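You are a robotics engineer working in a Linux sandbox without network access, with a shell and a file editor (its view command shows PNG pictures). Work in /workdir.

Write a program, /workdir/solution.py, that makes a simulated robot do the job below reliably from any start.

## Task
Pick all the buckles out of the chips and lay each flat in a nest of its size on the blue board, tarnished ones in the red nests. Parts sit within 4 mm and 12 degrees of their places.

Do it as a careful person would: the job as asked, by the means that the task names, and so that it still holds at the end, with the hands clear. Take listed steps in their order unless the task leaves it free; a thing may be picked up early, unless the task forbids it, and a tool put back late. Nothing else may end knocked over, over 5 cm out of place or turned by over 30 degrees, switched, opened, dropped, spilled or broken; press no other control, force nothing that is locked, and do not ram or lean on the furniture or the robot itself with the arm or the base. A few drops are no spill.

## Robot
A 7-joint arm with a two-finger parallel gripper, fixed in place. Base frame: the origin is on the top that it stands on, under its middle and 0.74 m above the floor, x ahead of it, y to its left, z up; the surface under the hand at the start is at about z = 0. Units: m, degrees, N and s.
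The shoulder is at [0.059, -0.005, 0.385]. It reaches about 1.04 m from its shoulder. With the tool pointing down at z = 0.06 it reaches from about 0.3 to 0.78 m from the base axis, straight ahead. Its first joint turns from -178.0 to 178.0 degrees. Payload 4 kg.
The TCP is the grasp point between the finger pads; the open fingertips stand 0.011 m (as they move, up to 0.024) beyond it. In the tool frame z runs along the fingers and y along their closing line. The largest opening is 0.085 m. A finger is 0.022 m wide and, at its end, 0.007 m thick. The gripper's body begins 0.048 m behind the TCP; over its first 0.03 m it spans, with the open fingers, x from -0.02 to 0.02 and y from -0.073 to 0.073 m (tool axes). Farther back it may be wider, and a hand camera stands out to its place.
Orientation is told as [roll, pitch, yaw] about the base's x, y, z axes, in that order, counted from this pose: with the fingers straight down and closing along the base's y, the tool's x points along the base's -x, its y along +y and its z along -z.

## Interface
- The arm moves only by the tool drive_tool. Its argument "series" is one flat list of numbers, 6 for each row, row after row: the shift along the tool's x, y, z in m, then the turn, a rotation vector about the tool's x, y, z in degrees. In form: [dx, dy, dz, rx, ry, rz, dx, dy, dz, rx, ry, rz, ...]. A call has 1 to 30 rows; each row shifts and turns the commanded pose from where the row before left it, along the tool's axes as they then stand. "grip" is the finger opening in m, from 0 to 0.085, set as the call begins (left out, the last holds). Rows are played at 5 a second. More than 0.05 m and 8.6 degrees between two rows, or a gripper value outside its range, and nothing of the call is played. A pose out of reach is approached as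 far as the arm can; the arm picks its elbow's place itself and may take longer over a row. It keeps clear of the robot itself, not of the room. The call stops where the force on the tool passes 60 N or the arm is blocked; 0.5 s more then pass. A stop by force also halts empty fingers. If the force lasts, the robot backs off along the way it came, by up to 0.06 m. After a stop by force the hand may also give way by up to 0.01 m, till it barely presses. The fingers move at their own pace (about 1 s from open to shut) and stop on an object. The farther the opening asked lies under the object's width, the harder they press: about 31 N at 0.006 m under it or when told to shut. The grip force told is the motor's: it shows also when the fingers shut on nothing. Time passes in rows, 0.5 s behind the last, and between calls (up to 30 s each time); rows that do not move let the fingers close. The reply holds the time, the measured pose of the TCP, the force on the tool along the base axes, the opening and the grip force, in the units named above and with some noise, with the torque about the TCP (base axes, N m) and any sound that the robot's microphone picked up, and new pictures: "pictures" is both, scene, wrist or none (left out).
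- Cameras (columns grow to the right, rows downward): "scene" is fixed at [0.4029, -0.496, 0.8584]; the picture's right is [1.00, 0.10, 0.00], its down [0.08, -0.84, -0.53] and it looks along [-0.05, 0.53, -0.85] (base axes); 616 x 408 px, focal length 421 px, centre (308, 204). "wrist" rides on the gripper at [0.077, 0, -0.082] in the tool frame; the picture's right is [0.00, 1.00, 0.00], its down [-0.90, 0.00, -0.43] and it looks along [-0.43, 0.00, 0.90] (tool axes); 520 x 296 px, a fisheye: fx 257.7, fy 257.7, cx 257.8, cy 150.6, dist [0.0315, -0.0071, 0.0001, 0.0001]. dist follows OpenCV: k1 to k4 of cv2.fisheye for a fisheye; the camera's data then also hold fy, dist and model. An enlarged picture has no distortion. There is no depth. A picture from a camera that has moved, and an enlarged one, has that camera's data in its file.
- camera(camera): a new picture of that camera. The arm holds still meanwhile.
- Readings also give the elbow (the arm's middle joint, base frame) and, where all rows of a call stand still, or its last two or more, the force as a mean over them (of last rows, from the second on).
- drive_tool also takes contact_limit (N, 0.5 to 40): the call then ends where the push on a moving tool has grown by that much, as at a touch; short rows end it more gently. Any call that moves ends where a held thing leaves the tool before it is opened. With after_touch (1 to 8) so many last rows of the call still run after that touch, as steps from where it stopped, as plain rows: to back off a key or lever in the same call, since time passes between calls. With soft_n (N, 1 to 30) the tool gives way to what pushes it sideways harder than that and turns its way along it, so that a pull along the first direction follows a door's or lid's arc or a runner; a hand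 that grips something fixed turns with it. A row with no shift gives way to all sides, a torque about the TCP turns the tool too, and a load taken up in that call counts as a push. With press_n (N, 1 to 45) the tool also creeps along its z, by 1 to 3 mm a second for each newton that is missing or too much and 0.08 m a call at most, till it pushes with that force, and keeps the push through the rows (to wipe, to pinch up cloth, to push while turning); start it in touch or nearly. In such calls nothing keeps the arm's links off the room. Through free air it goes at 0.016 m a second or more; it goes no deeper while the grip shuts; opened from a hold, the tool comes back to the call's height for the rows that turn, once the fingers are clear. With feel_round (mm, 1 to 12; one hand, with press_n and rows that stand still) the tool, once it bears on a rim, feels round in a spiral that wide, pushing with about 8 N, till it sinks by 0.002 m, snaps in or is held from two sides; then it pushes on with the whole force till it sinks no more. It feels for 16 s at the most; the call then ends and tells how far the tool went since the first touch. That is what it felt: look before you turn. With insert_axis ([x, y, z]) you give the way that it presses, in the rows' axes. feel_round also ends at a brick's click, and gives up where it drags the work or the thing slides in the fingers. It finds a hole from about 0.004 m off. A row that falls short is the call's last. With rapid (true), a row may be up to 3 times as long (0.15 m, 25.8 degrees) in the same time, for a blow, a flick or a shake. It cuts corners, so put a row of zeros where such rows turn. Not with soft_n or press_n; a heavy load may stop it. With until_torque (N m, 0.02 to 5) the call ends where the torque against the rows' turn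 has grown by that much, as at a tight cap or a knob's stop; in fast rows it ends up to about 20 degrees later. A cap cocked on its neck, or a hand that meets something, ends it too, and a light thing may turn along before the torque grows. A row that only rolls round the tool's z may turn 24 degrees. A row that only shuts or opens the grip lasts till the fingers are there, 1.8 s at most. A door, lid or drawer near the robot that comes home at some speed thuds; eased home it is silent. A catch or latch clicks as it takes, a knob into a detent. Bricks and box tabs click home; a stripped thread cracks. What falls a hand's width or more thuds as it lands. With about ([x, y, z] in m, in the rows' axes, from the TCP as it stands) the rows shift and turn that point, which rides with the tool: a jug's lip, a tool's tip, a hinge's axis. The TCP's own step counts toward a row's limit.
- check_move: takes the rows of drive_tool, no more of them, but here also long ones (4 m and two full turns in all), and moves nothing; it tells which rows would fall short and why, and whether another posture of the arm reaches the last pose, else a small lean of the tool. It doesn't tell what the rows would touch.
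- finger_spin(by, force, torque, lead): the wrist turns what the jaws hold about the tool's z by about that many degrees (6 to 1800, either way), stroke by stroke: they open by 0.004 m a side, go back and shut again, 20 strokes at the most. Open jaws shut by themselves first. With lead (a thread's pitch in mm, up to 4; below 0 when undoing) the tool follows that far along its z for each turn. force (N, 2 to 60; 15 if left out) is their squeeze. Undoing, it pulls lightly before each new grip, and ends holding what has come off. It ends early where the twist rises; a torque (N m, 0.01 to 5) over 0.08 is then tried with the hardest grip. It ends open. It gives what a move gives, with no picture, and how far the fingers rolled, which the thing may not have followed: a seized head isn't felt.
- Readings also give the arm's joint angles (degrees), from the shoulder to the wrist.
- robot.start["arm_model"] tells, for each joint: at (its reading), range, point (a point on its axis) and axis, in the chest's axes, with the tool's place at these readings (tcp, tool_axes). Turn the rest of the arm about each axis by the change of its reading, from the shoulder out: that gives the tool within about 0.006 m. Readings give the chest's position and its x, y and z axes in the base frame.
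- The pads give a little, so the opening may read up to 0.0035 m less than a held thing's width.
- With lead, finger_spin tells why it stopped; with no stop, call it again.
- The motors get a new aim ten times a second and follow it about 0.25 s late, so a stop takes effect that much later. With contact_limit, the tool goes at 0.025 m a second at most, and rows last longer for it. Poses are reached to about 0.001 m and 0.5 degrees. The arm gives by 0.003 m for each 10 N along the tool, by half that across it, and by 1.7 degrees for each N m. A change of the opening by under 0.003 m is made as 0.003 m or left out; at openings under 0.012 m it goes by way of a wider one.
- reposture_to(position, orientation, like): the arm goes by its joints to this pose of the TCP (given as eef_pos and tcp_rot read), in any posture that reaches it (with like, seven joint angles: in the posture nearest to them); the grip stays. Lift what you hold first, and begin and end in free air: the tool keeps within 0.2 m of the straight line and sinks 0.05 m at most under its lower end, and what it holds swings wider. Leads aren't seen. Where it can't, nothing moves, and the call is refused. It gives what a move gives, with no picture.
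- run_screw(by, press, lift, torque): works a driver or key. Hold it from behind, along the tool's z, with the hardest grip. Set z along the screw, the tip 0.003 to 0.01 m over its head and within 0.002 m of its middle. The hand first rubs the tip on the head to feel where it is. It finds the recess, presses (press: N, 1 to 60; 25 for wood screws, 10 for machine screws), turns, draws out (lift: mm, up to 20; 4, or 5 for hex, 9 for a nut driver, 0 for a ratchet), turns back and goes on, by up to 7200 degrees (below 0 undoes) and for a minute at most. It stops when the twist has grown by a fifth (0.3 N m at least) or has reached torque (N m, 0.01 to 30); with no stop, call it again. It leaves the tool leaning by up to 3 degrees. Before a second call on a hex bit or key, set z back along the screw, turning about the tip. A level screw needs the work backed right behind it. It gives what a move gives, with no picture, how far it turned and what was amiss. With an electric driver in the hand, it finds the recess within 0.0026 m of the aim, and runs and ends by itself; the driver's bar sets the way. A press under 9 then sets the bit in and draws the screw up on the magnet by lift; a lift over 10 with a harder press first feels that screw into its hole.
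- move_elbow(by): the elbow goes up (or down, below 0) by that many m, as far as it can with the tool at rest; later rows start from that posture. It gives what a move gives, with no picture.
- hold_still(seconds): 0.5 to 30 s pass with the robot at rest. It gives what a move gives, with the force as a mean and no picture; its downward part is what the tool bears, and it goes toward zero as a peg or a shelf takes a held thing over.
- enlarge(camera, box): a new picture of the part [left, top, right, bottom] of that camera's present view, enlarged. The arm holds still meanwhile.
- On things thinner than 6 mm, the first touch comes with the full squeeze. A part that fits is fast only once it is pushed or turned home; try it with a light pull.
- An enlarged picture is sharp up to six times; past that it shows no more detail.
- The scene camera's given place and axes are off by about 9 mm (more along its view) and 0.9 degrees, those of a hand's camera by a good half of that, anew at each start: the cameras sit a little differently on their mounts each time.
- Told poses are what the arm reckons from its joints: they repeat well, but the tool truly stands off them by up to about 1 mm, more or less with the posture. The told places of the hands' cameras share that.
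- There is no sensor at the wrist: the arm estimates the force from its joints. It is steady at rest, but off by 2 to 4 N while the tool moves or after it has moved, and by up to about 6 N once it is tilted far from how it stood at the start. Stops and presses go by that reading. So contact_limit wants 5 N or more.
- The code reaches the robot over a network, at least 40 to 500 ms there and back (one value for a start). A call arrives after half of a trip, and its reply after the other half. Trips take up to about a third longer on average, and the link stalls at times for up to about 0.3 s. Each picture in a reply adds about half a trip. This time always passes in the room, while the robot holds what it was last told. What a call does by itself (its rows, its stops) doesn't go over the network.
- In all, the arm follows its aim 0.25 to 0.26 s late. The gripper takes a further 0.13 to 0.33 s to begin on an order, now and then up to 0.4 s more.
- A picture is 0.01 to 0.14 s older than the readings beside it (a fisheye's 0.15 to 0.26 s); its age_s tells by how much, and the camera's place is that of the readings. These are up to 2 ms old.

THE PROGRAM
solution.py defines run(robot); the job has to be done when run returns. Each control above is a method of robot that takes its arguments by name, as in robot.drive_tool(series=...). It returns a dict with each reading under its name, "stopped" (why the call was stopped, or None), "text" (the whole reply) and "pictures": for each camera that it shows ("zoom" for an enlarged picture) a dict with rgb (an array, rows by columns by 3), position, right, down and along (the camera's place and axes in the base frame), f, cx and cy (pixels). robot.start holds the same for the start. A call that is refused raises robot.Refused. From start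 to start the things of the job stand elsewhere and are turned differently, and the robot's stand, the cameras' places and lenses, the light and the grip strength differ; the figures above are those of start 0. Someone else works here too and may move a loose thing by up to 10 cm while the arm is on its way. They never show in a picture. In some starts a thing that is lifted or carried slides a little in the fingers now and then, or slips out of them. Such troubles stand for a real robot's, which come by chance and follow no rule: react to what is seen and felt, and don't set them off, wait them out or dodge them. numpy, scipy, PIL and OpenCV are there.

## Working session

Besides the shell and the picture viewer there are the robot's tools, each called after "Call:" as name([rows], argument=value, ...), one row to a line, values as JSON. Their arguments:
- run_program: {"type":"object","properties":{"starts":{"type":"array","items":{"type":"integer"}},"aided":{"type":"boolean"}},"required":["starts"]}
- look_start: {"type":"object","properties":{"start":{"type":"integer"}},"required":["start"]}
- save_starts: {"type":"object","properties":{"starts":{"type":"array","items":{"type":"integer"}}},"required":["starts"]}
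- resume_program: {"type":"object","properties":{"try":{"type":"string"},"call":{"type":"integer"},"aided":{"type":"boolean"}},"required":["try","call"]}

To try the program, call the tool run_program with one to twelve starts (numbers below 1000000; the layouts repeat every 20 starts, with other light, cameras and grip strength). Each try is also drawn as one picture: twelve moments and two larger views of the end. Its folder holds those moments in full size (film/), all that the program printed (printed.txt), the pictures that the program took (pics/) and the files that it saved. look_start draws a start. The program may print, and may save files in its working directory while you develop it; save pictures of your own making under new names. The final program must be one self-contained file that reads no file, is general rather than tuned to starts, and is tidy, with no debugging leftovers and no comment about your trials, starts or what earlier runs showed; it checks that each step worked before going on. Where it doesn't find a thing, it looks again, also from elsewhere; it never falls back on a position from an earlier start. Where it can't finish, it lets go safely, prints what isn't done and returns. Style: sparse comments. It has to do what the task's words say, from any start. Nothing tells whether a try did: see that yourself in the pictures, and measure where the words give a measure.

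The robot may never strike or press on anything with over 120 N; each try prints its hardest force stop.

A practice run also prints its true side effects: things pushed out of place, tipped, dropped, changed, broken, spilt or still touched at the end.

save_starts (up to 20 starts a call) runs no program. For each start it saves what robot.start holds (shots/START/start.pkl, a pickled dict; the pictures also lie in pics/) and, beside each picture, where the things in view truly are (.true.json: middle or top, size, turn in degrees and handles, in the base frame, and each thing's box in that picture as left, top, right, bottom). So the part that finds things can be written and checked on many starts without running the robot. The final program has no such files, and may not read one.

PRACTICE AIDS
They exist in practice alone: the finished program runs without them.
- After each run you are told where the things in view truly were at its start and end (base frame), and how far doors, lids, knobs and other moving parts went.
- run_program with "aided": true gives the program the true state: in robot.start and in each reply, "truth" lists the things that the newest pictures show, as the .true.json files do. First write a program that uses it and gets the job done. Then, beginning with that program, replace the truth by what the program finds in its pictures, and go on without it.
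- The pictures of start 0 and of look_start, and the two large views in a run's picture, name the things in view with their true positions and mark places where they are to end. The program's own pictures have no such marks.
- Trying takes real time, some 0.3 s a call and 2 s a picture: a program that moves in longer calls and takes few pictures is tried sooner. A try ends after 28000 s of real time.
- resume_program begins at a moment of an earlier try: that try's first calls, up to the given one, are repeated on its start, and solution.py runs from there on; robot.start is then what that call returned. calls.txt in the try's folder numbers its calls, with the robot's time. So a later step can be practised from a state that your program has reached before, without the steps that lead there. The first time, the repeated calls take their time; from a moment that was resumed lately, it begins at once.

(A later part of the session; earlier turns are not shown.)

View /workdir/v/ov0.png

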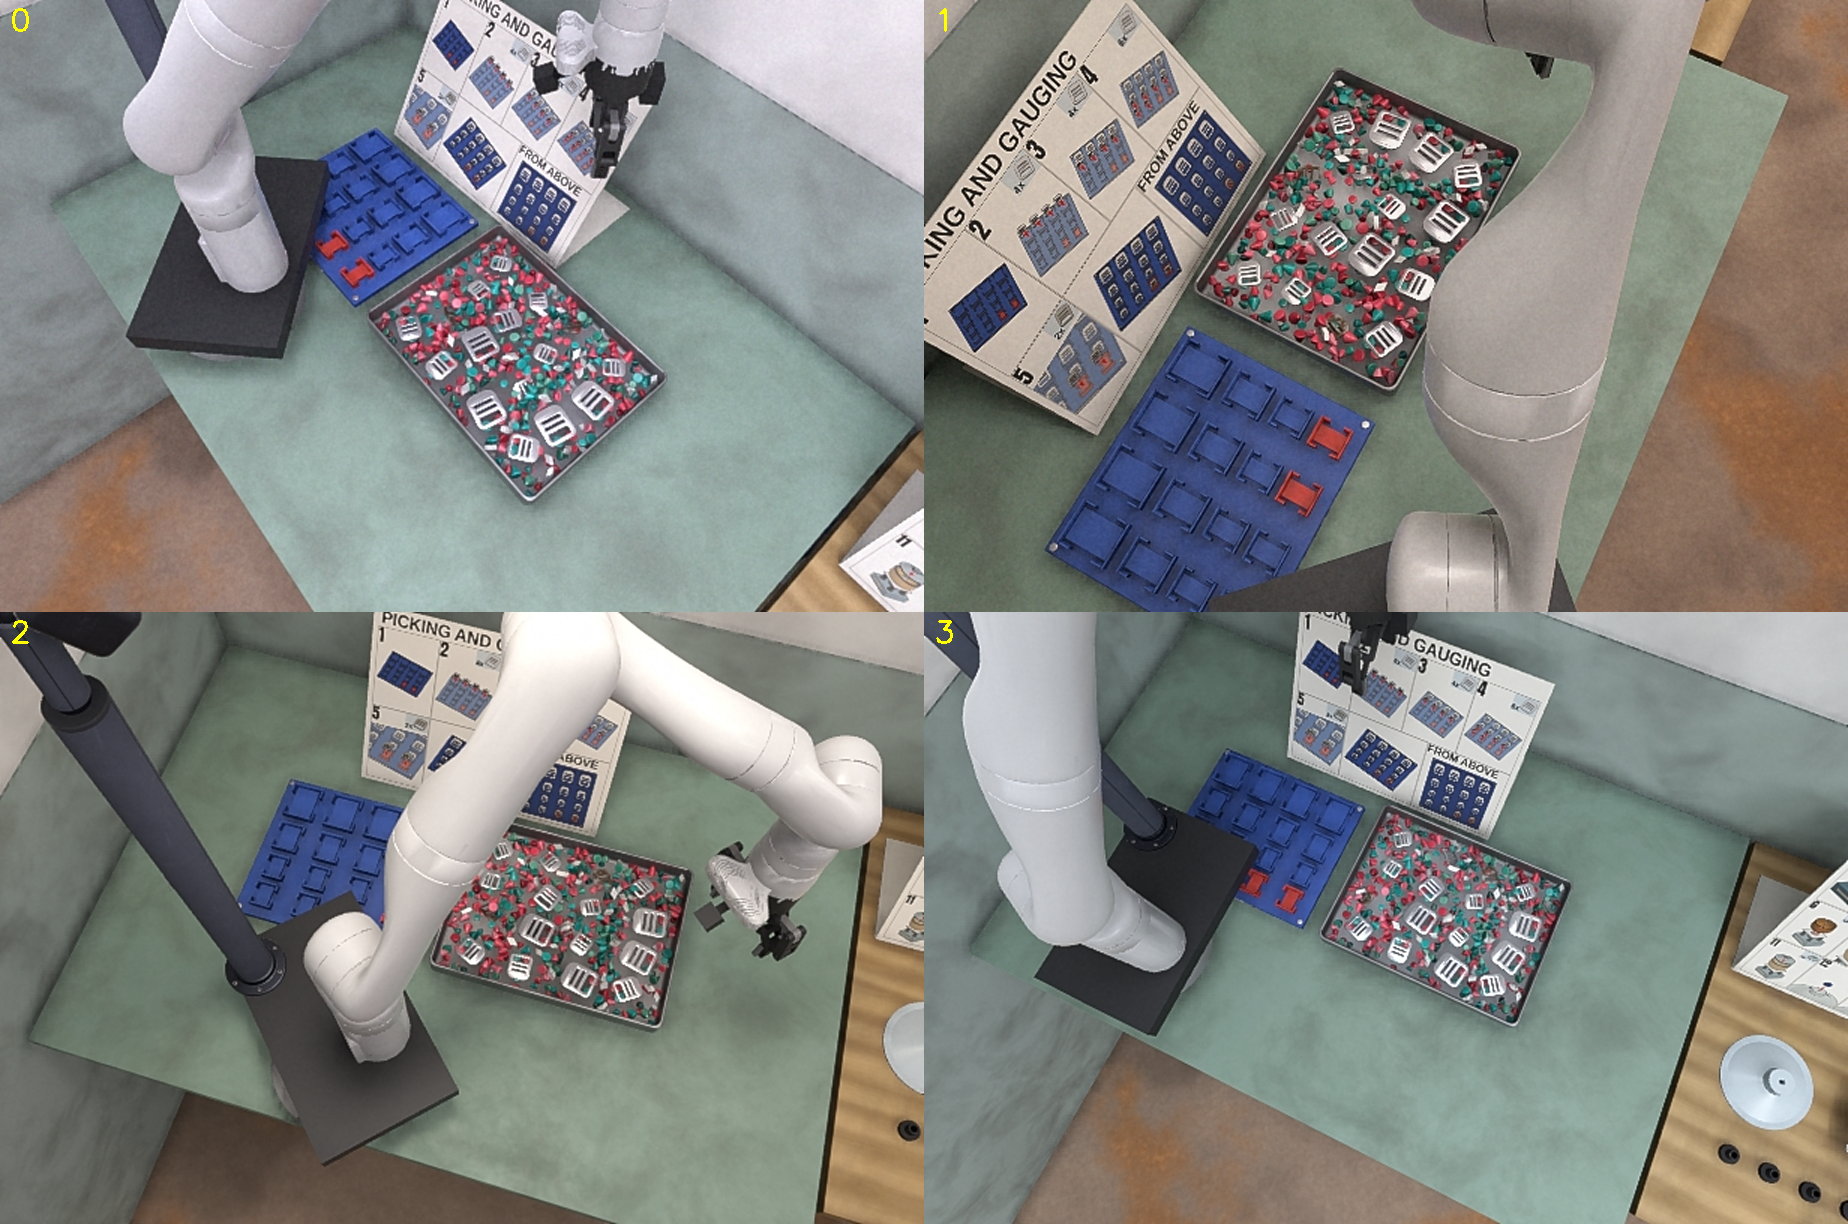

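View /workdir/v/ov1.png

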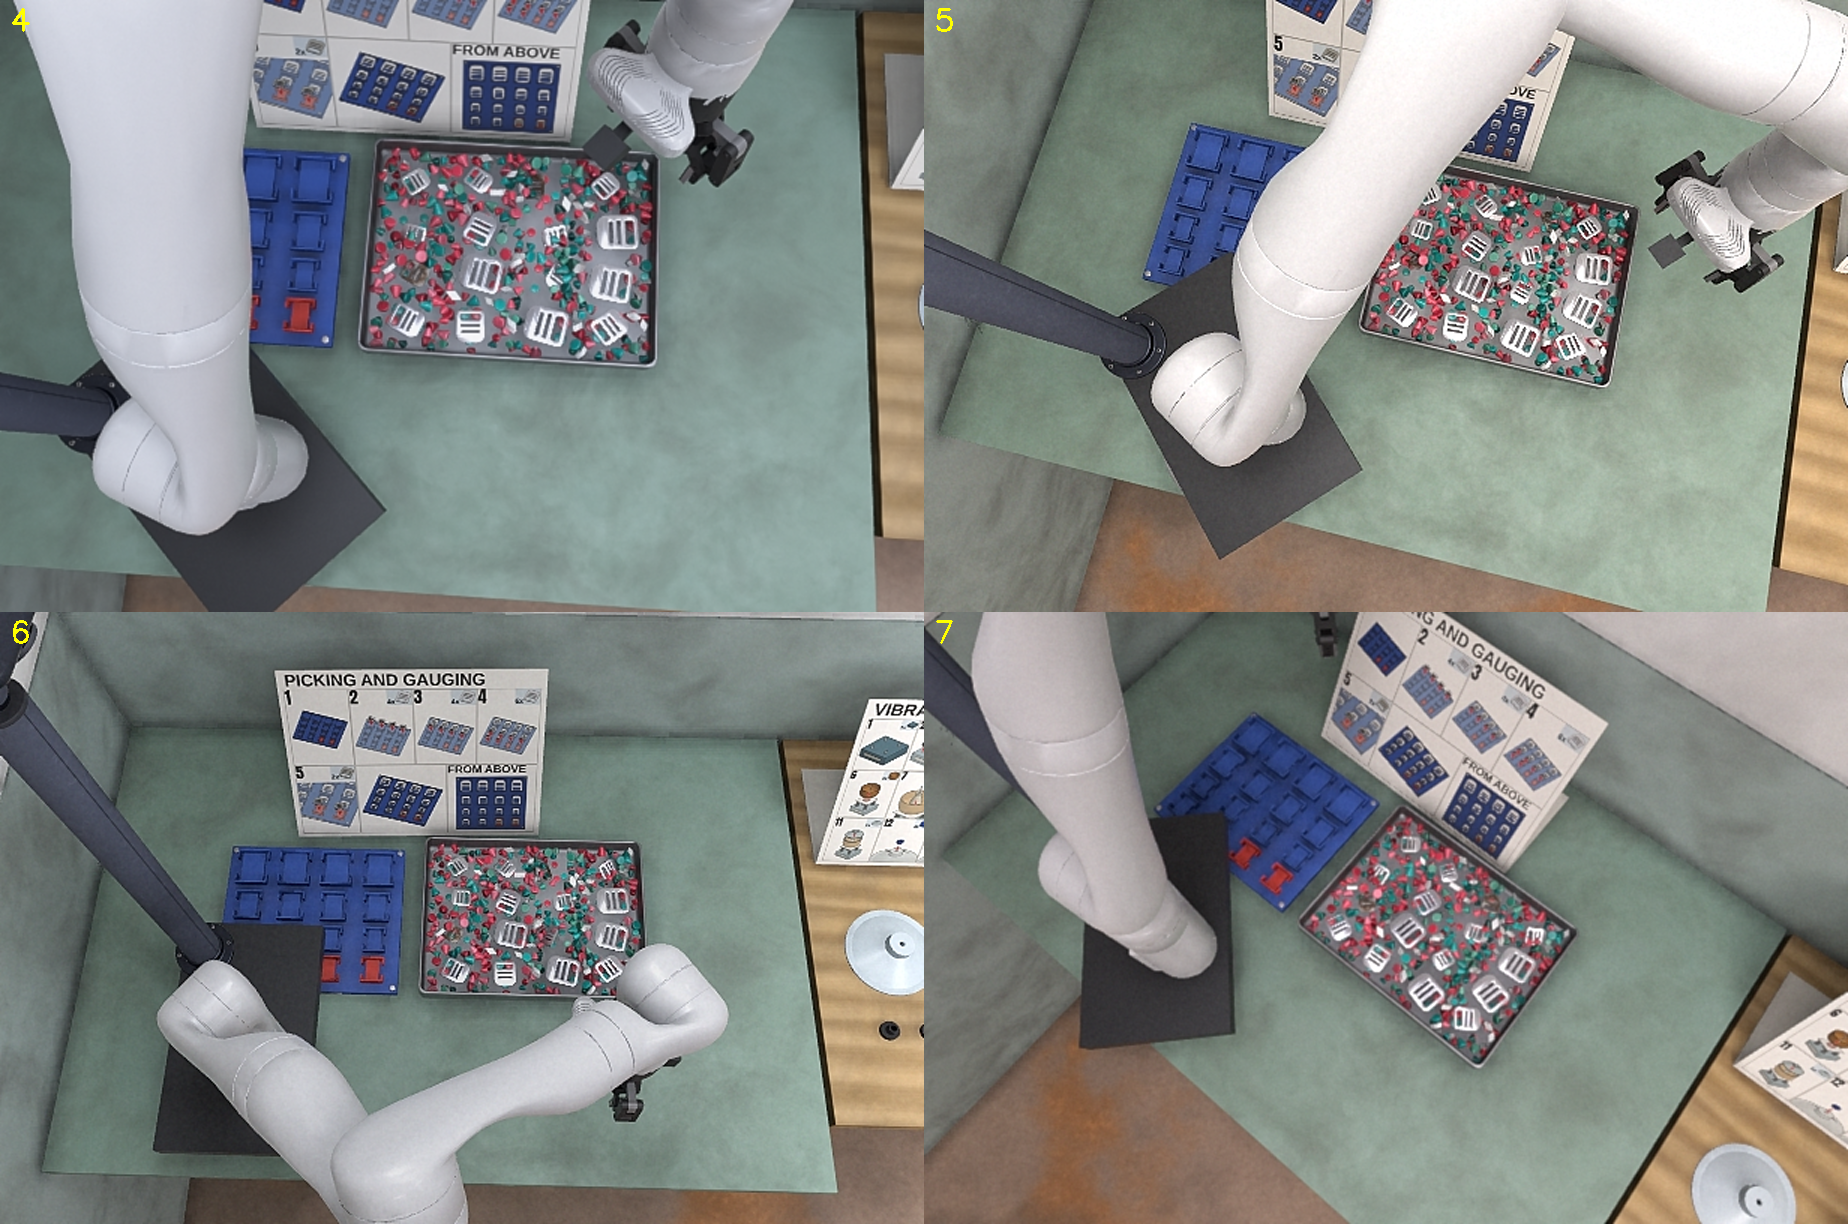

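View /workdir/v/ov2.png

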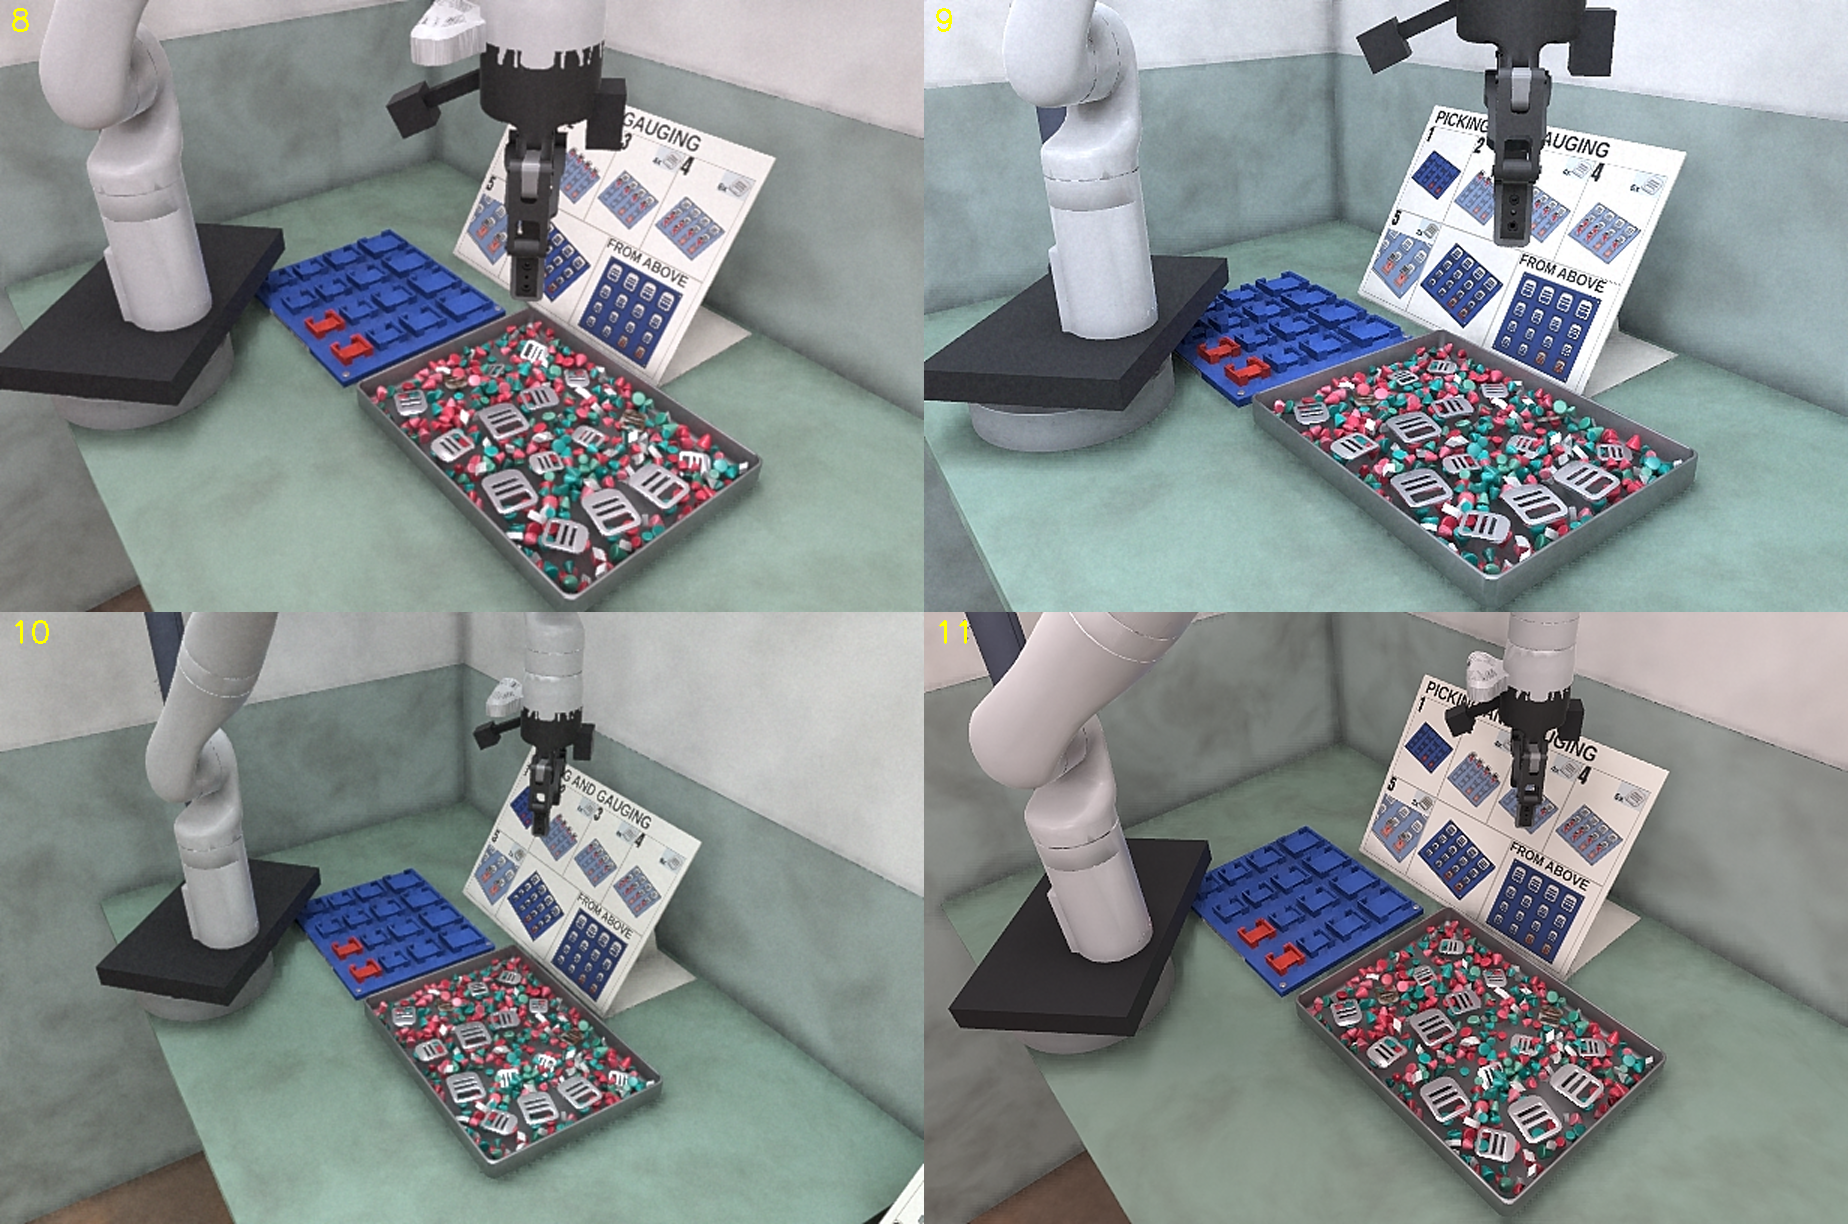

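View /workdir/v/ov3.png

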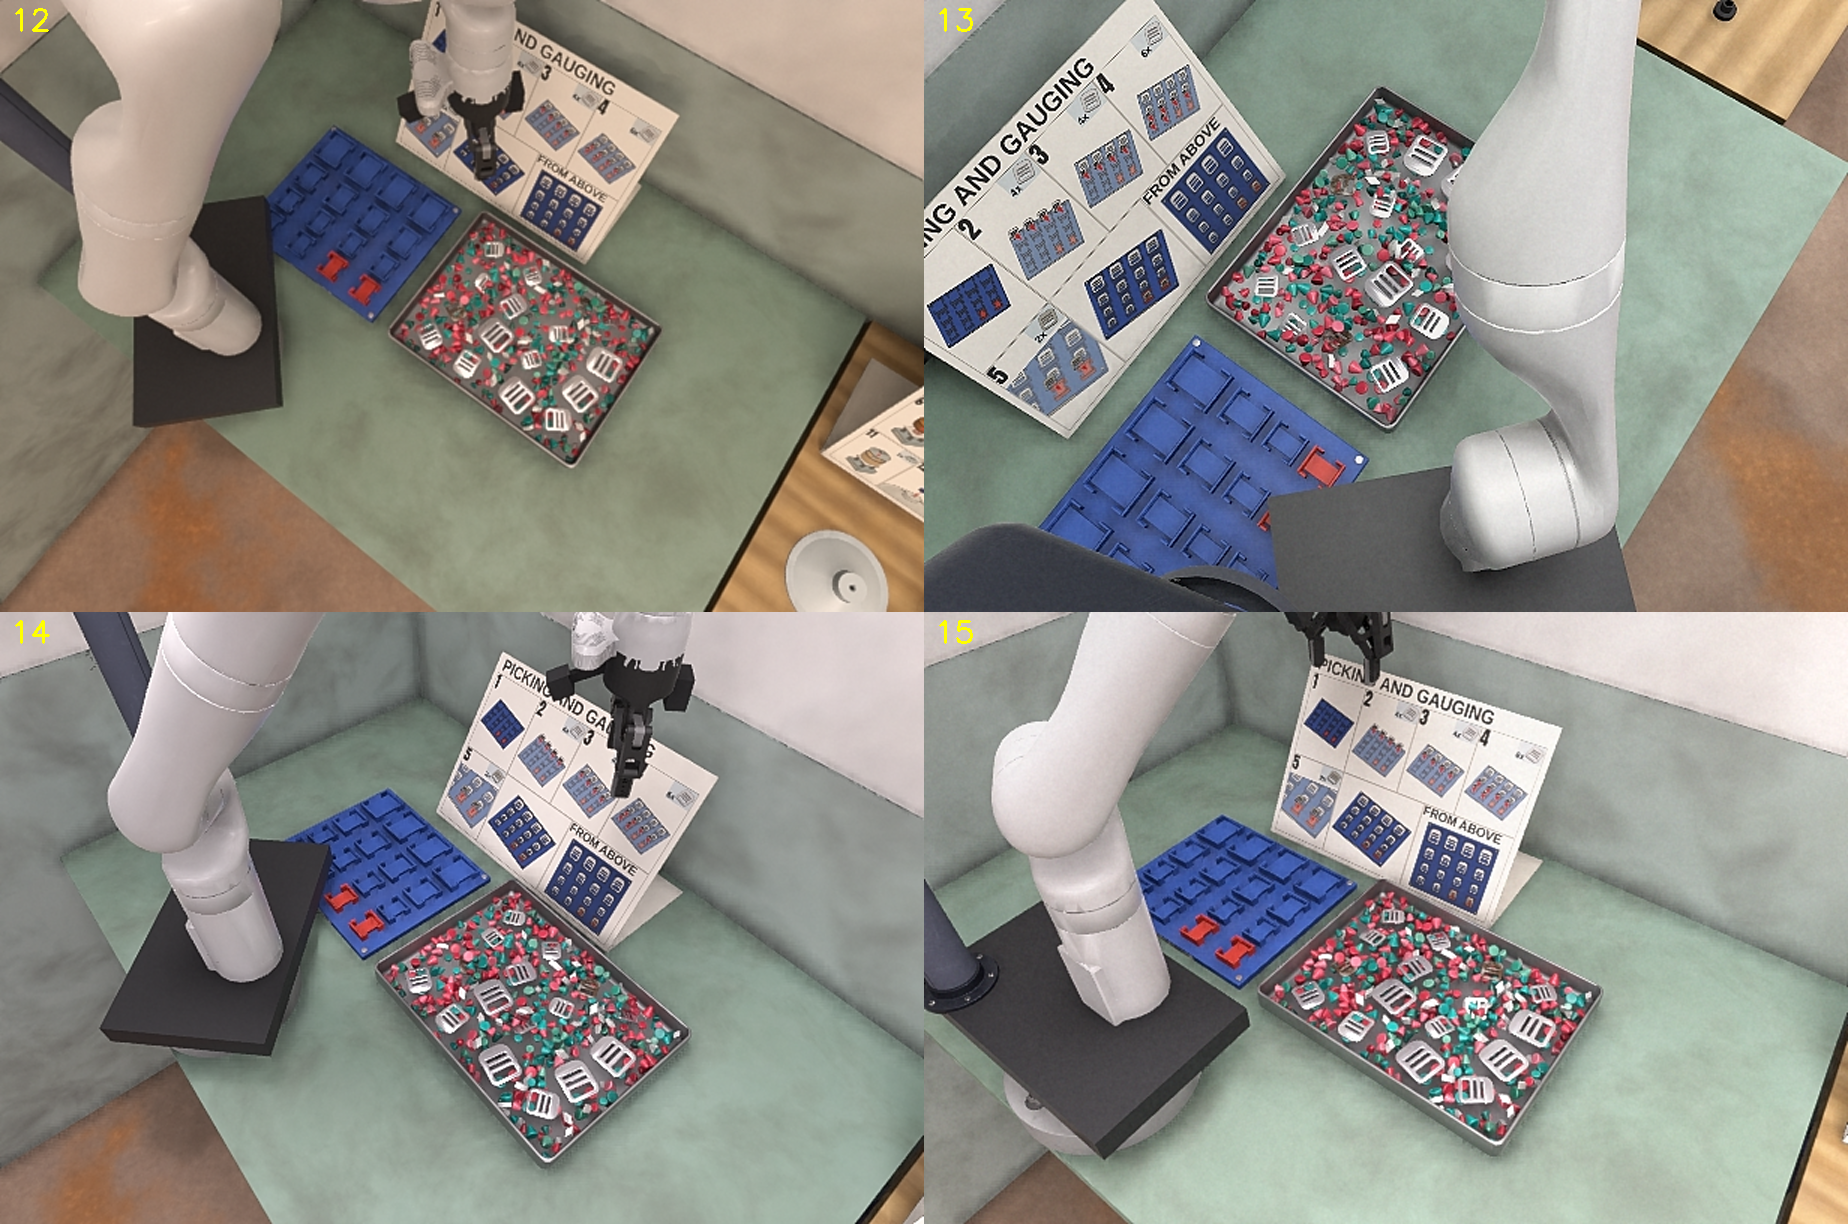

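View /workdir/v/ov4.png

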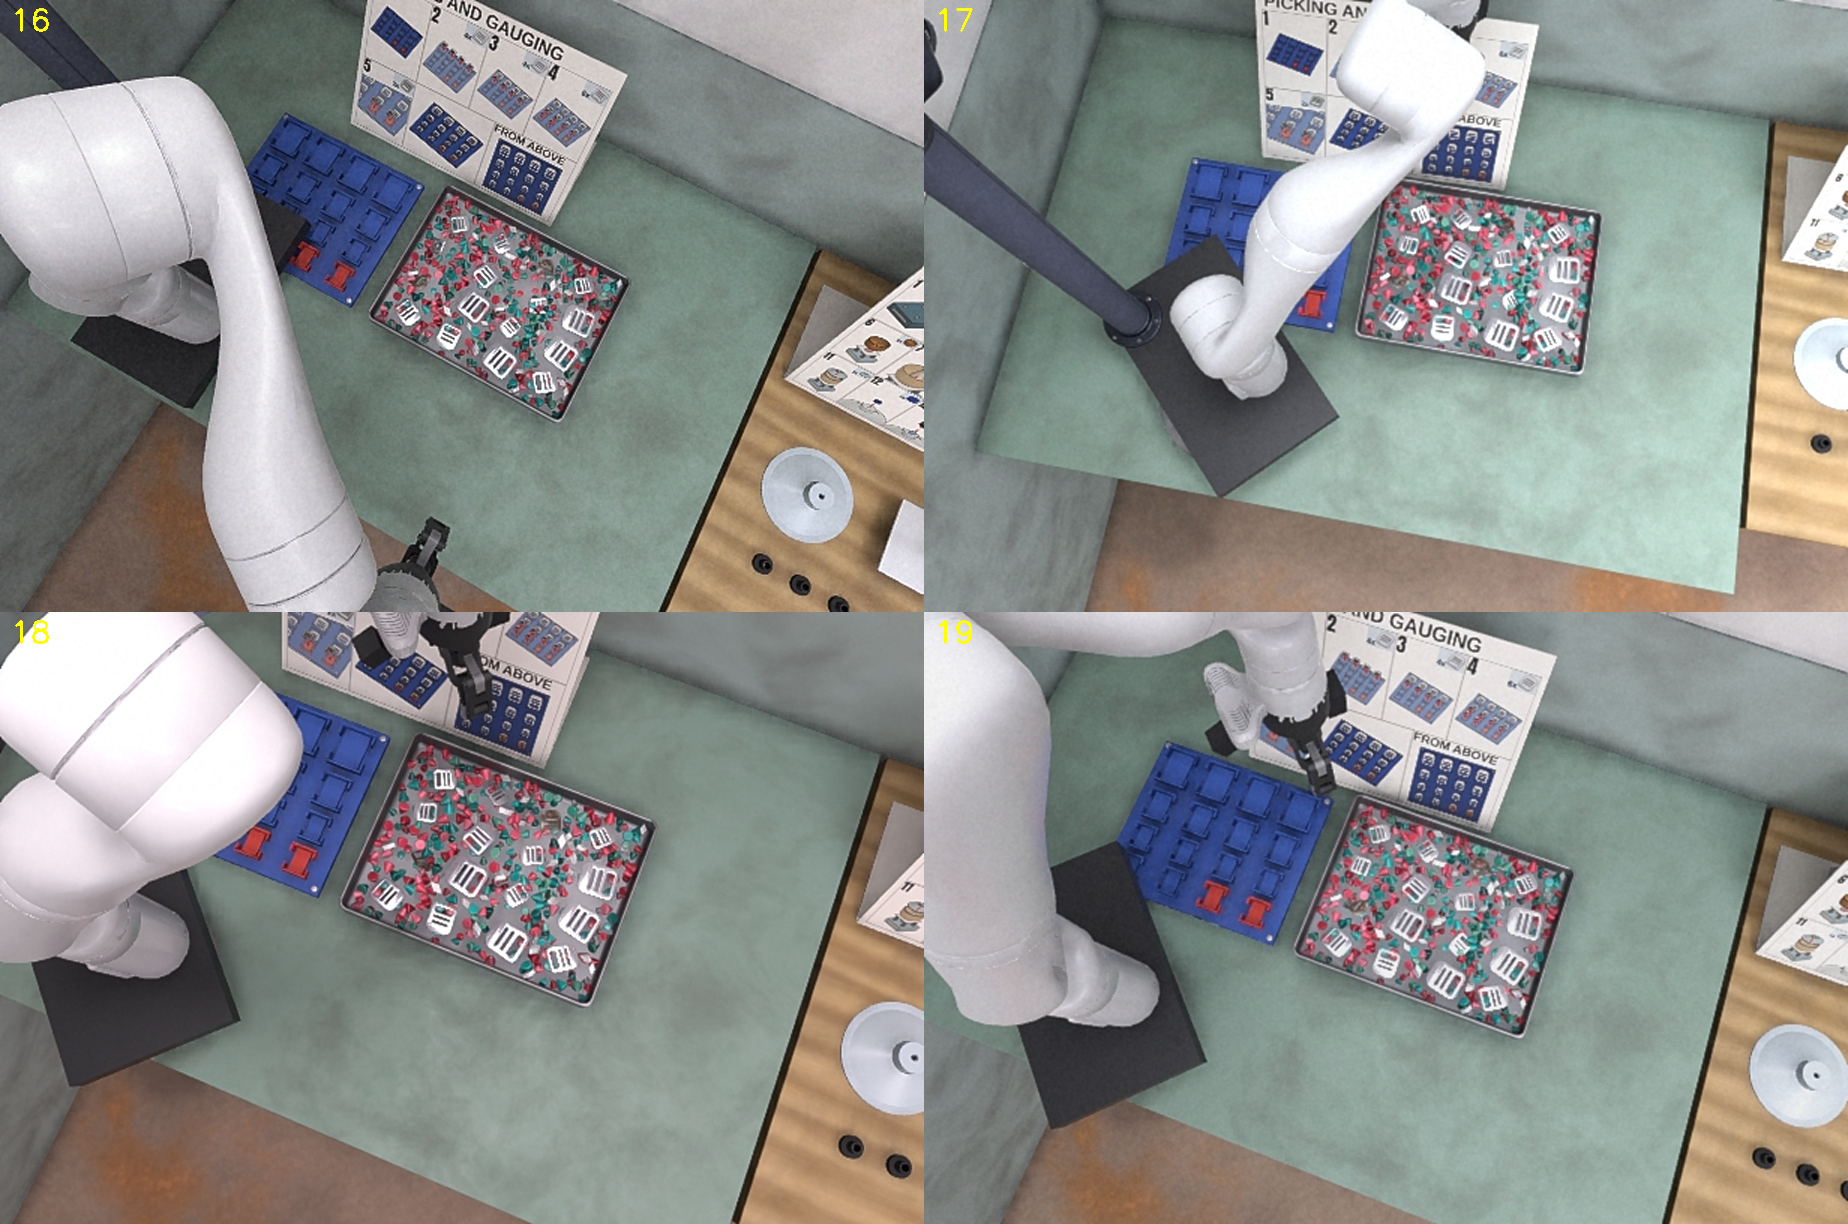

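```bash
cd /workdir; python3 -c "
import json,numpy as np
for s in range(20):
    t=json.load(open(f'/workdir/shots/{s}/pics/000_scene.true.json'))['things']
    c=np.array([x['centre'] for x in t]); r=np.hypot(c[:,0],c[:,1])
    print(s,c.mean(0).round(3),'r',r.min().round(3),r.max().round(3),'z',c[:,2].min(),c[:,2].max(),[(x['name'][0],x['tilt'],x['centre'][2]) for x in t if x['tilt']>3 or x['name'][0]=='t'])
print([ (k) for k in json.load(open('/workdir/shots/3/pics/000_wrist.true.json'))])
"
cat > solution.py <<'EOF'
import pickle
import numpy as np
from scipy.spatial.transform import Rotation as Rot

R0 = np.diag([-1.0, 1.0, -1.0])

def rot_of(r):
    return Rot.from_euler('xyz', r['tcp_rot'], degrees=True).as_matrix() @ R0

def down(yaw, lean=0.0):
    return Rot.from_euler('z', yaw, degrees=True).as_matrix() @ R0 @ Rot.from_euler('y', lean, degrees=True).as_matrix()

class Arm:
    def __init__(s, robot):
        s.robot = robot; s.r = robot.start
        s.p = np.array(s.r['eef_pos']); s.R = rot_of(s.r)
    def go(s, p, R, **kw):
        p = np.array(p, float)
        rv = Rot.from_matrix(s.R.T @ R).as_rotvec()
        n = max(1, int(np.ceil(max(np.linalg.norm(p - s.p) / 0.04, np.degrees(np.linalg.norm(rv)) / 8))))
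        rows = []
        for i in range(n):
            Ri = s.R @ Rot.from_rotvec(rv * i / n).as_matrix()
            rows += list(Ri.T @ (p - s.p) / n) + list(np.degrees(rv) / n)
        rows += [0.0] * 6
        s.r = s.robot.drive_tool(series=[float(x) for x in rows], **kw)
        s.p, s.R = p, R
        print('go', p.round(4), '->', s.r['text'].replace('\n', ' | '))
        return s.r

def run(robot):
    a = Arm(robot)
    T = robot.start['truth']
    print(T)
    things = T['things'] if isinstance(T, dict) else T
    c = np.mean([t['centre'] for t in things], 0)
    out = []
    a.go([a.p[0], a.p[1], 0.33], a.R)
    a.go([c[0], c[1], 0.33], down(0))
    r = a.go([c[0] + 0.04, c[1], 0.22], down(0, 25), pictures='both'); out.append(r)
    out.append(robot.enlarge(camera='wrist', box=[170, 100, 350, 200]))
    out.append(robot.enlarge(camera='wrist', box=[110, 0, 410, 296]))
    out.append(robot.enlarge(camera='scene', box=[260, 150, 420, 280]))
    for nm in ('tarnished buckle', 'large buckle'):
        t = [t for t in things if t['name'] == nm][0]
        r = a.go([t['centre'][0], t['centre'][1], 0.08], down(0), pictures='wrist'); out.append(r)
        out.append(robot.enlarge(camera='wrist', box=[200, 80, 320, 200]))
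    a.go([c[0], c[1], 0.25], down(0))
    r = a.go([0.25, 0.2, 0.25], down(30, 15), pictures='both'); out.append(r)
    out.append(robot.enlarge(camera='wrist', box=[110, 0, 410, 296]))
    pickle.dump(out, open('out.pkl', 'wb'))
EOF
```

```text
0 [ 0.444 -0.062  0.019] r 0.287 0.598 z 0.012 0.023 [('t', 27, 0.013), ('t', 30, 0.012), ('s', 33, 0.013)]
1 [ 0.513 -0.06   0.019] r 0.357 0.668 z 0.012 0.023 [('t', 30, 0.012), ('t', 5, 0.016), ('s', 22, 0.012), ('s', 4, 0.016)]
2 [0.406 0.046 0.02 ] r 0.258 0.552 z 0.013 0.023 [('t', 0, 0.017), ('t', 34, 0.013), ('m', 6, 0.022)]
3 [0.454 0.271 0.019] r 0.373 0.674 z 0.014 0.023 [('s', 35, 0.014), ('t', 2, 0.017), ('t', 25, 0.014)]
4 [0.441 0.008 0.019] r 0.286 0.593 z 0.012 0.023 [('t', 29, 0.013), ('t', 0, 0.017), ('s', 28, 0.012), ('s', 34, 0.013), ('s', 22, 0.012)]
5 [0.444 0.011 0.019] r 0.286 0.593 z 0.012 0.023 [('t', 27, 0.012), ('t', 34, 0.013), ('s', 4, 0.017)]
6 [0.454 0.27  0.019] r 0.371 0.692 z 0.006 0.023 [('t', 0, 0.006), ('t', 1, 0.016), ('s', 35, 0.013), ('s', 36, 0.015)]
7 [0.441 0.009 0.019] r 0.286 0.602 z 0.011 0.023 [('t', 1, 0.017), ('t', 2, 0.017), ('s', 31, 0.012), ('s', 23, 0.011)]
8 [ 0.512 -0.062  0.019] r 0.357 0.679 z 0.012 0.023 [('s', 33, 0.015), ('t', 1, 0.017), ('t', 4, 0.016), ('s', 30, 0.012), ('s', 21, 0.012)]
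9 [ 0.442 -0.059  0.02 ] r 0.287 0.598 z 0.015 0.023 [('t', 32, 0.015), ('t', 3, 0.017)]
10 [ 0.515 -0.062  0.019] r 0.357 0.688 z 0.012 0.023 [('t', 4, 0.017), ('t', 3, 0.017), ('s', 24, 0.012), ('s', 29, 0.013), ('s', 34, 0.013)]
11 [ 0.514 -0.063  0.019] r 0.357 0.661 z 0.013 0.023 [('t', 1, 0.017), ('t', 0, 0.017), ('s', 34, 0.013)]
12 [ 0.515 -0.061  0.019] r 0.359 0.665 z 0.012 0.023 [('t', 24, 0.013), ('t', 1, 0.017), ('s', 24, 0.012), ('s', 26, 0.013)]
13 [0.406 0.048 0.019] r 0.258 0.559 z 0.011 0.023 [('t', 2, 0.017), ('t', 32, 0.015), ('s', 18, 0.011), ('s', 30, 0.015)]
14 [0.442 0.013 0.019] r 0.286 0.584 z 0.011 0.023 [('t', 3, 0.017), ('t', 26, 0.011), ('s', 32, 0.015), ('s', 28, 0.012), ('s', 4, 0.016)]
15 [ 0.32  -0.256  0.019] r 0.257 0.559 z 0.012 0.023 [('t', 0, 0.017), ('t', 3, 0.017), ('s', 31, 0.012), ('s', 6, 0.017)]
16 [0.455 0.268 0.019] r 0.371 0.678 z 0.012 0.023 [('t', 0, 0.017), ('t', 5, 0.016), ('s', 28, 0.012), ('s', 32, 0.015)]
17 [ 0.442 -0.06   0.019] r 0.287 0.598 z 0.012 0.023 [('s', 31, 0.012), ('t', 30, 0.014), ('t', 0, 0.016), ('s', 29, 0.012)]
18 [ 0.514 -0.061  0.02 ] r 0.356 0.668 z 0.013 0.023 [('s', 18, 0.017), ('s', 13, 0.017), ('t', 0, 0.017), ('t', 34, 0.013)]
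19 [ 0.512 -0.061  0.019] r 0.357 0.668 z 0.013 0.023 [('t', 2, 0.017), ('t', 1, 0.017), ('s', 26, 0.013), ('s', 4, 0.016)]
['time_s', 'things']
```

Call:
run_program(starts=[0], aided=true)

```text
start 0: the program ran to its end; ended at 16 s after 13 calls; force stops 0; side effects: none; picture: runs/002_start0/film.png
truly, at the start (base frame, m): small buckle middle [0.479, 0.031, 0.017], turned -170.0 degrees; small buckle middle [0.417, 0.096, 0.017], turned -101.0 degrees; tarnished buckle middle [0.534, -0.007, 0.013], turned -21.0 degrees; tarnished buckle middle [0.347, -0.006, 0.012], turned -168.0 degrees; small buckle middle [0.593, -0.076, 0.017], turned -91.0 degrees; small buckle middle [0.464, -0.12, 0.013], turned 125.0 degrees; small buckle middle [0.492, -0.062, 0.017], turned 69.0 degrees; small buckle middle [0.384, 0.044, 0.016], turned 47.0 degrees; medium buckle middle [0.339, -0.098, 0.022], turned 137.0 degrees; medium buckle middle [0.465, -0.212, 0.022], turned -99.0 degrees; medium buckle middle [0.432, -0.012, 0.022], turned -68.0 degrees; medium buckle middle [0.284, -0.039, 0.022], turned -159.0 degrees; large buckle middle [0.506, -0.175, 0.023], turned 33.0 degrees; large buckle middle [0.393, -0.056, 0.023], turned 34.0 degrees; large buckle middle [0.559, -0.132, 0.023], turned 49.0 degrees; large buckle middle [0.41, -0.16, 0.023], turned 32.0 degrees
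truly, at the end (base frame, m): small buckle middle [0.479, 0.031, 0.017], turned -170.0 degrees; small buckle middle [0.417, 0.096, 0.017], turned -101.0 degrees; tarnished buckle middle [0.534, -0.007, 0.013], turned -21.0 degrees; tarnished buckle middle [0.347, -0.006, 0.012], turned -168.0 degrees; small buckle middle [0.593, -0.076, 0.017], turned -91.0 degrees; small buckle middle [0.464, -0.12, 0.013], turned 125.0 degrees; small buckle middle [0.492, -0.062, 0.017], turned 69.0 degrees; small buckle middle [0.384, 0.044, 0.016], turned 47.0 degrees; medium buckle middle [0.339, -0.098, 0.022], turned 137.0 degrees; medium buckle middle [0.465, -0.212, 0.022], turned -99.0 degrees; medium buckle middle [0.432, -0.012, 0.022], turned -68.0 degrees; medium buckle middle [0.284, -0.039, 0.022], turned -159.0 degrees; large buckle middle [0.506, -0.175, 0.023], turned 33.0 degrees; large buckle middle [0.393, -0.056, 0.023], turned 34.0 degrees; large buckle middle [0.559, -0.132, 0.023], turned 49.0 degrees; large buckle middle [0.41, -0.16, 0.023], turned 32.0 degrees
 | elbow: [0.1658, -0.133, 0.77] | joints allow a turn about the tool's z of: [360.0, -50.0] | chest position: [-0.0001, -0.0, 0.3848] | chest axes: [[1.0, 0.0, 0.0], [0.0, 1.0, 0.0], [0.0, 0.0, 1.0]]
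go [ 0.4836 -0.0615  0.22  ] -> t: 5.1 | eef_pos: [0.4834, -0.061, 0.2197] | tcp_rot: [-0.2, 24.9, -0.3] | force: [-0.1, 0.9, 2.6] | torque: [-0.49, -0.36, 0.08] | width: 0.0851 | grip_force: 0.1 | joint angles: [-27.7, 52.9, -41.9, 78.5, 28.8, 86.2, 162.2] | elbow: [0.3518, -0.1611, 0.6419] | joints allow a turn about the tool's z of: [360.0, -40.0] | chest position: [-0.0001, -0.0, 0.3848] | chest axes: [[1.0, 0.0, 0.0], [0.0, 1.0, 0.0], [0.0, 0.0, 1.0]]
go [ 0.534 -0.007  0.08 ] -> t: 8.0 | eef_pos: [0.5331, -0.0071, 0.0794] | tcp_rot: [-0.1, 0.1, 0.0] | force: [0.7, -0.5, 0.1] | torque: [0.05, 0.03, 0.09] | width: 0.0851 | grip_force: 0.0 | joint angles: [-24.1, 56.4, -37.6, 100.3, 50.0, 41.7, 139.4] | elbow: [0.375, -0.1481, 0.6209] | joints allow a turn about the tool's z of: [360.0, -50.0] | chest position: [-0.0001, -0.0, 0.3848] | chest axes: [[1.0, 0.0, 0.0], [0.0, 1.0, 0.0], [0.0, 0.0, 1.0]]
go [ 0.506 -0.175  0.08 ] -> t: 10.3 | eef_pos: [0.5056, -0.1748, 0.0801] | tcp_rot: [0.0, -0.1, 0.0] | force: [-1.0, -0.5, 0.5] | torque: [0.03, -0.07, 0.04] | width: 0.0851 | grip_force: 0.0 | joint angles: [-45.3, 57.2, -39.2, 99.2, 51.1, 43.1, 159.5] | elbow: [0.3023, -0.2549, 0.616] | joints allow a turn about the tool's z of: [360.0, -30.0] | chest position: [-0.0001, -0.0, 0.3848] | chest axes: [[1.0, -0.0001, 0.0], [0.0001, 1.0, 0.0], [0.0, 0.0, 1.0]]
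go [ 0.4436 -0.0615  0.25  ] -> t: 12.9 | eef_pos: [0.443, -0.0613, 0.2507] | tcp_rot: [-0.2, -0.1, 0.1] | force: [0.3, -1.5, -1.5] | torque: [0.13, -0.16, 0.05] | width: 0.0851 | grip_force: 0.1 | joint angles: [-47.0, 33.4, -55.2, 109.8, 33.9, 54.7, 155.6] | elbow: [0.2092, -0.172, 0.739] | joints allow a turn about the tool's z of: [360.0, -50.0] | chest position: [-0.0001, -0.0, 0.3848] | chest axes: [[1.0, 0.0, 0.0], [0.0, 1.0, 0.0], [0.0, 0.0, 1.0]]
go [0.25 0.2  0.25] -> t: 15.6 | eef_pos: [0.2498, 0.1999, 0.2497] | tcp_rot: [-0.3, 15.2, 30.0] | force: [0.7, -0.7, 1.5] | torque: [0.05, -0.23, -0.18] | width: 0.0851 | grip_force: 0.0 | joint angles: [-0.7, 34.9, -63.1, 116.4, 26.1, 63.4, 133.4] | elbow: [0.2959, -0.012, 0.733] | joints allow a turn about the tool's z of: [360.0, -100.0] | chest position: [-0.0001, -0.0, 0.3848] | chest axes: [[1.0, 0.0001, 0.0], [-0.0001, 1.0, 0.0], [0.0, 0.0, 1.0]]
```

```bash
cd /workdir; ls -R runs/002_start0; cat runs/002_start0/calls.txt | cut -c1-200; head -c 600 runs/002_start0/printed.txt
```

```text
runs/002_start0:
calls.txt
film
film.png
out.pkl
pics
printed.txt
solution.py

runs/002_start0/film:
00_0s.png
01_0s.png
02_5s.png
03_5s.png
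04_5s.png
05_10s.png
06_10s.png
07_16s.png
08_16s.png
09_16s.png
10_16s.png
11_16s.png

runs/002_start0/pics:
000_scene.json
000_scene.png
000_wrist.json
000_wrist.png
003_scene.json
003_scene.png
003_wrist.json
003_wrist.png
004_zoom.json
004_zoom.png
005_zoom.json
005_zoom.png
006_zoom.json
006_zoom.png
007_wrist.json
007_wrist.png
008_zoom.json
008_zoom.png
009_wrist.json
009_wrist.png
011_zoom.json
011_zoom.png
013_scene.json
013_scene.png
013_wrist.json
013_wrist.png
014_zoom.json
014_zoom.png
1 1.2 s drive_tool
2 3.4 s drive_tool
3 5.1 s drive_tool
4 5.5 s enlarge
5 5.8 s enlarge
6 6.1 s enlarge
7 8.0 s drive_tool
8 8.3 s enlarge
9 10.3 s drive_tool
10 10.6 s enlarge
11 12.9 s drive_tool
12 15.6 s drive_tool
13 16.0 s enlarge
[{'name': 'small buckle', 'centre': [0.479, 0.031, 0.017], 'size': [0.028, 0.033, 0.004], 'yaw': -170.0, 'tilt': 2, 'foot_top_z': [0.014, 0.019]}, {'name': 'small buckle', 'centre': [0.417, 0.096, 0.017], 'size': [0.028, 0.033, 0.004], 'yaw': -101.0, 'tilt': 0, 'foot_top_z': [0.015, 0.019]}, {'name': 'tarnished buckle', 'centre': [0.534, -0.007, 0.013], 'size': [0.028, 0.033, 0.004], 'yaw': -21.0, 'tilt': 27, 'foot_top_z': [0.002, 0.025]}, {'name': 'tarnished buckle', 'centre': [0.347, -0.006, 0.012], 'size': [0.028, 0.033, 0.004], 'yaw': -168.0, 'tilt': 30, 'foot_top_z': [0.003, 0.021]}, {'na
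```

View /workdir/runs/002_start0/film.png

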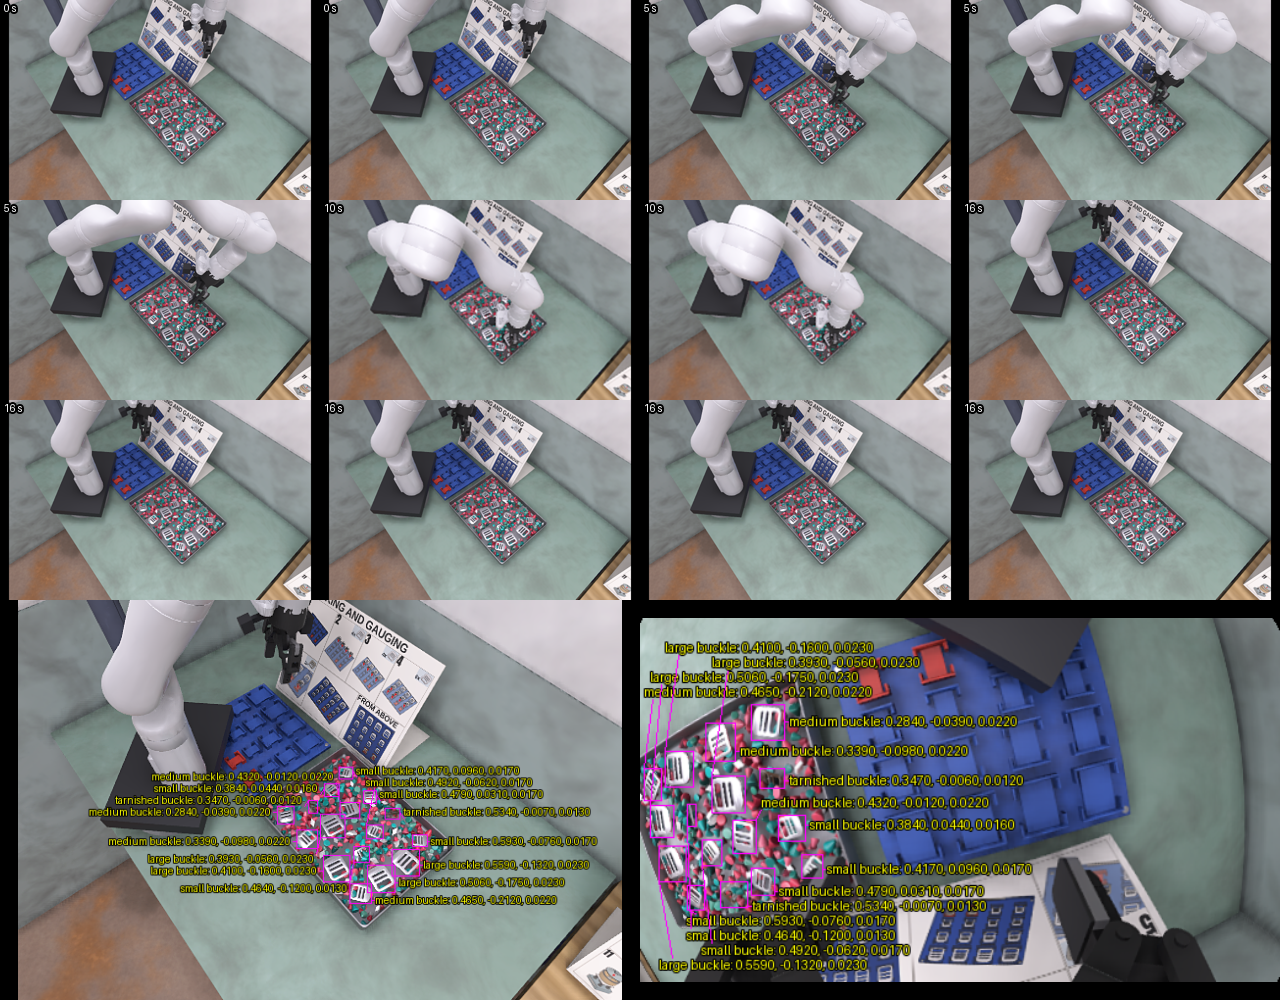

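```bash
cd /workdir; python3 -c "
import cv2,glob,numpy as np
for f in sorted(glob.glob('runs/002_start0/pics/*zoom.png')): print(f,cv2.imread(f).shape,open(f[:-3]+'json').read())
"
```

```text
runs/002_start0/pics/004_zoom.png (520, 520, 3) {"position": [0.4482, -0.0603, 0.326], "right": [0.0043, 1.0, -0.0042], "down": [0.9999, -0.0043, 0.0113], "along": [0.0113, -0.0042, -0.9999], "f": 708.1, "cx": 253.0, "cy": 261.7, "age_s": 0.175}
runs/002_start0/pics/005_zoom.png (520, 520, 3) {"position": [0.4479, -0.0605, 0.3262], "right": [0.0041, 1.0, -0.0044], "down": [0.9999, -0.0041, 0.0116], "along": [0.0116, -0.0044, -0.9999], "f": 350.4, "cx": 254.9, "cy": 265.6, "age_s": 0.174}
runs/002_start0/pics/006_zoom.png (408, 616, 3) {"position": [0.4029, -0.496, 0.8584], "right": [0.9952, 0.0982, 0.0], "down": [0.0834, -0.8449, -0.5284], "along": [-0.0519, 0.5259, -0.849], "f": 1321.5, "cx": 207.6, "cy": 169.5, "age_s": 0.112}
runs/002_start0/pics/008_zoom.png (520, 520, 3) {"position": [0.4572, -0.0068, 0.1617], "right": [0.0004, 1.0, -0.0026], "down": [0.9027, 0.0008, 0.4303], "along": [0.4303, -0.0025, -0.9027], "f": 1073.3, "cx": 250.0, "cy": 307.3, "age_s": 0.174}
runs/002_start0/pics/011_zoom.png (520, 520, 3) {"position": [0.4292, -0.1745, 0.1613], "right": [0.0, 1.0, -0.0023], "down": [0.9026, 0.001, 0.4304], "along": [0.4304, -0.0022, -0.9026], "f": 1073.3, "cx": 250.0, "cy": 307.3, "age_s": 0.164}
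runs/002_start0/pics/014_zoom.png (520, 520, 3) {"position": [0.2041, 0.174, 0.3486], "right": [-0.499, 0.8666, -0.0035], "down": [0.8524, 0.4916, 0.1784], "along": [0.1564, 0.086, -0.984], "f": 350.4, "cx": 254.9, "cy": 265.6, "age_s": 0.184}
```

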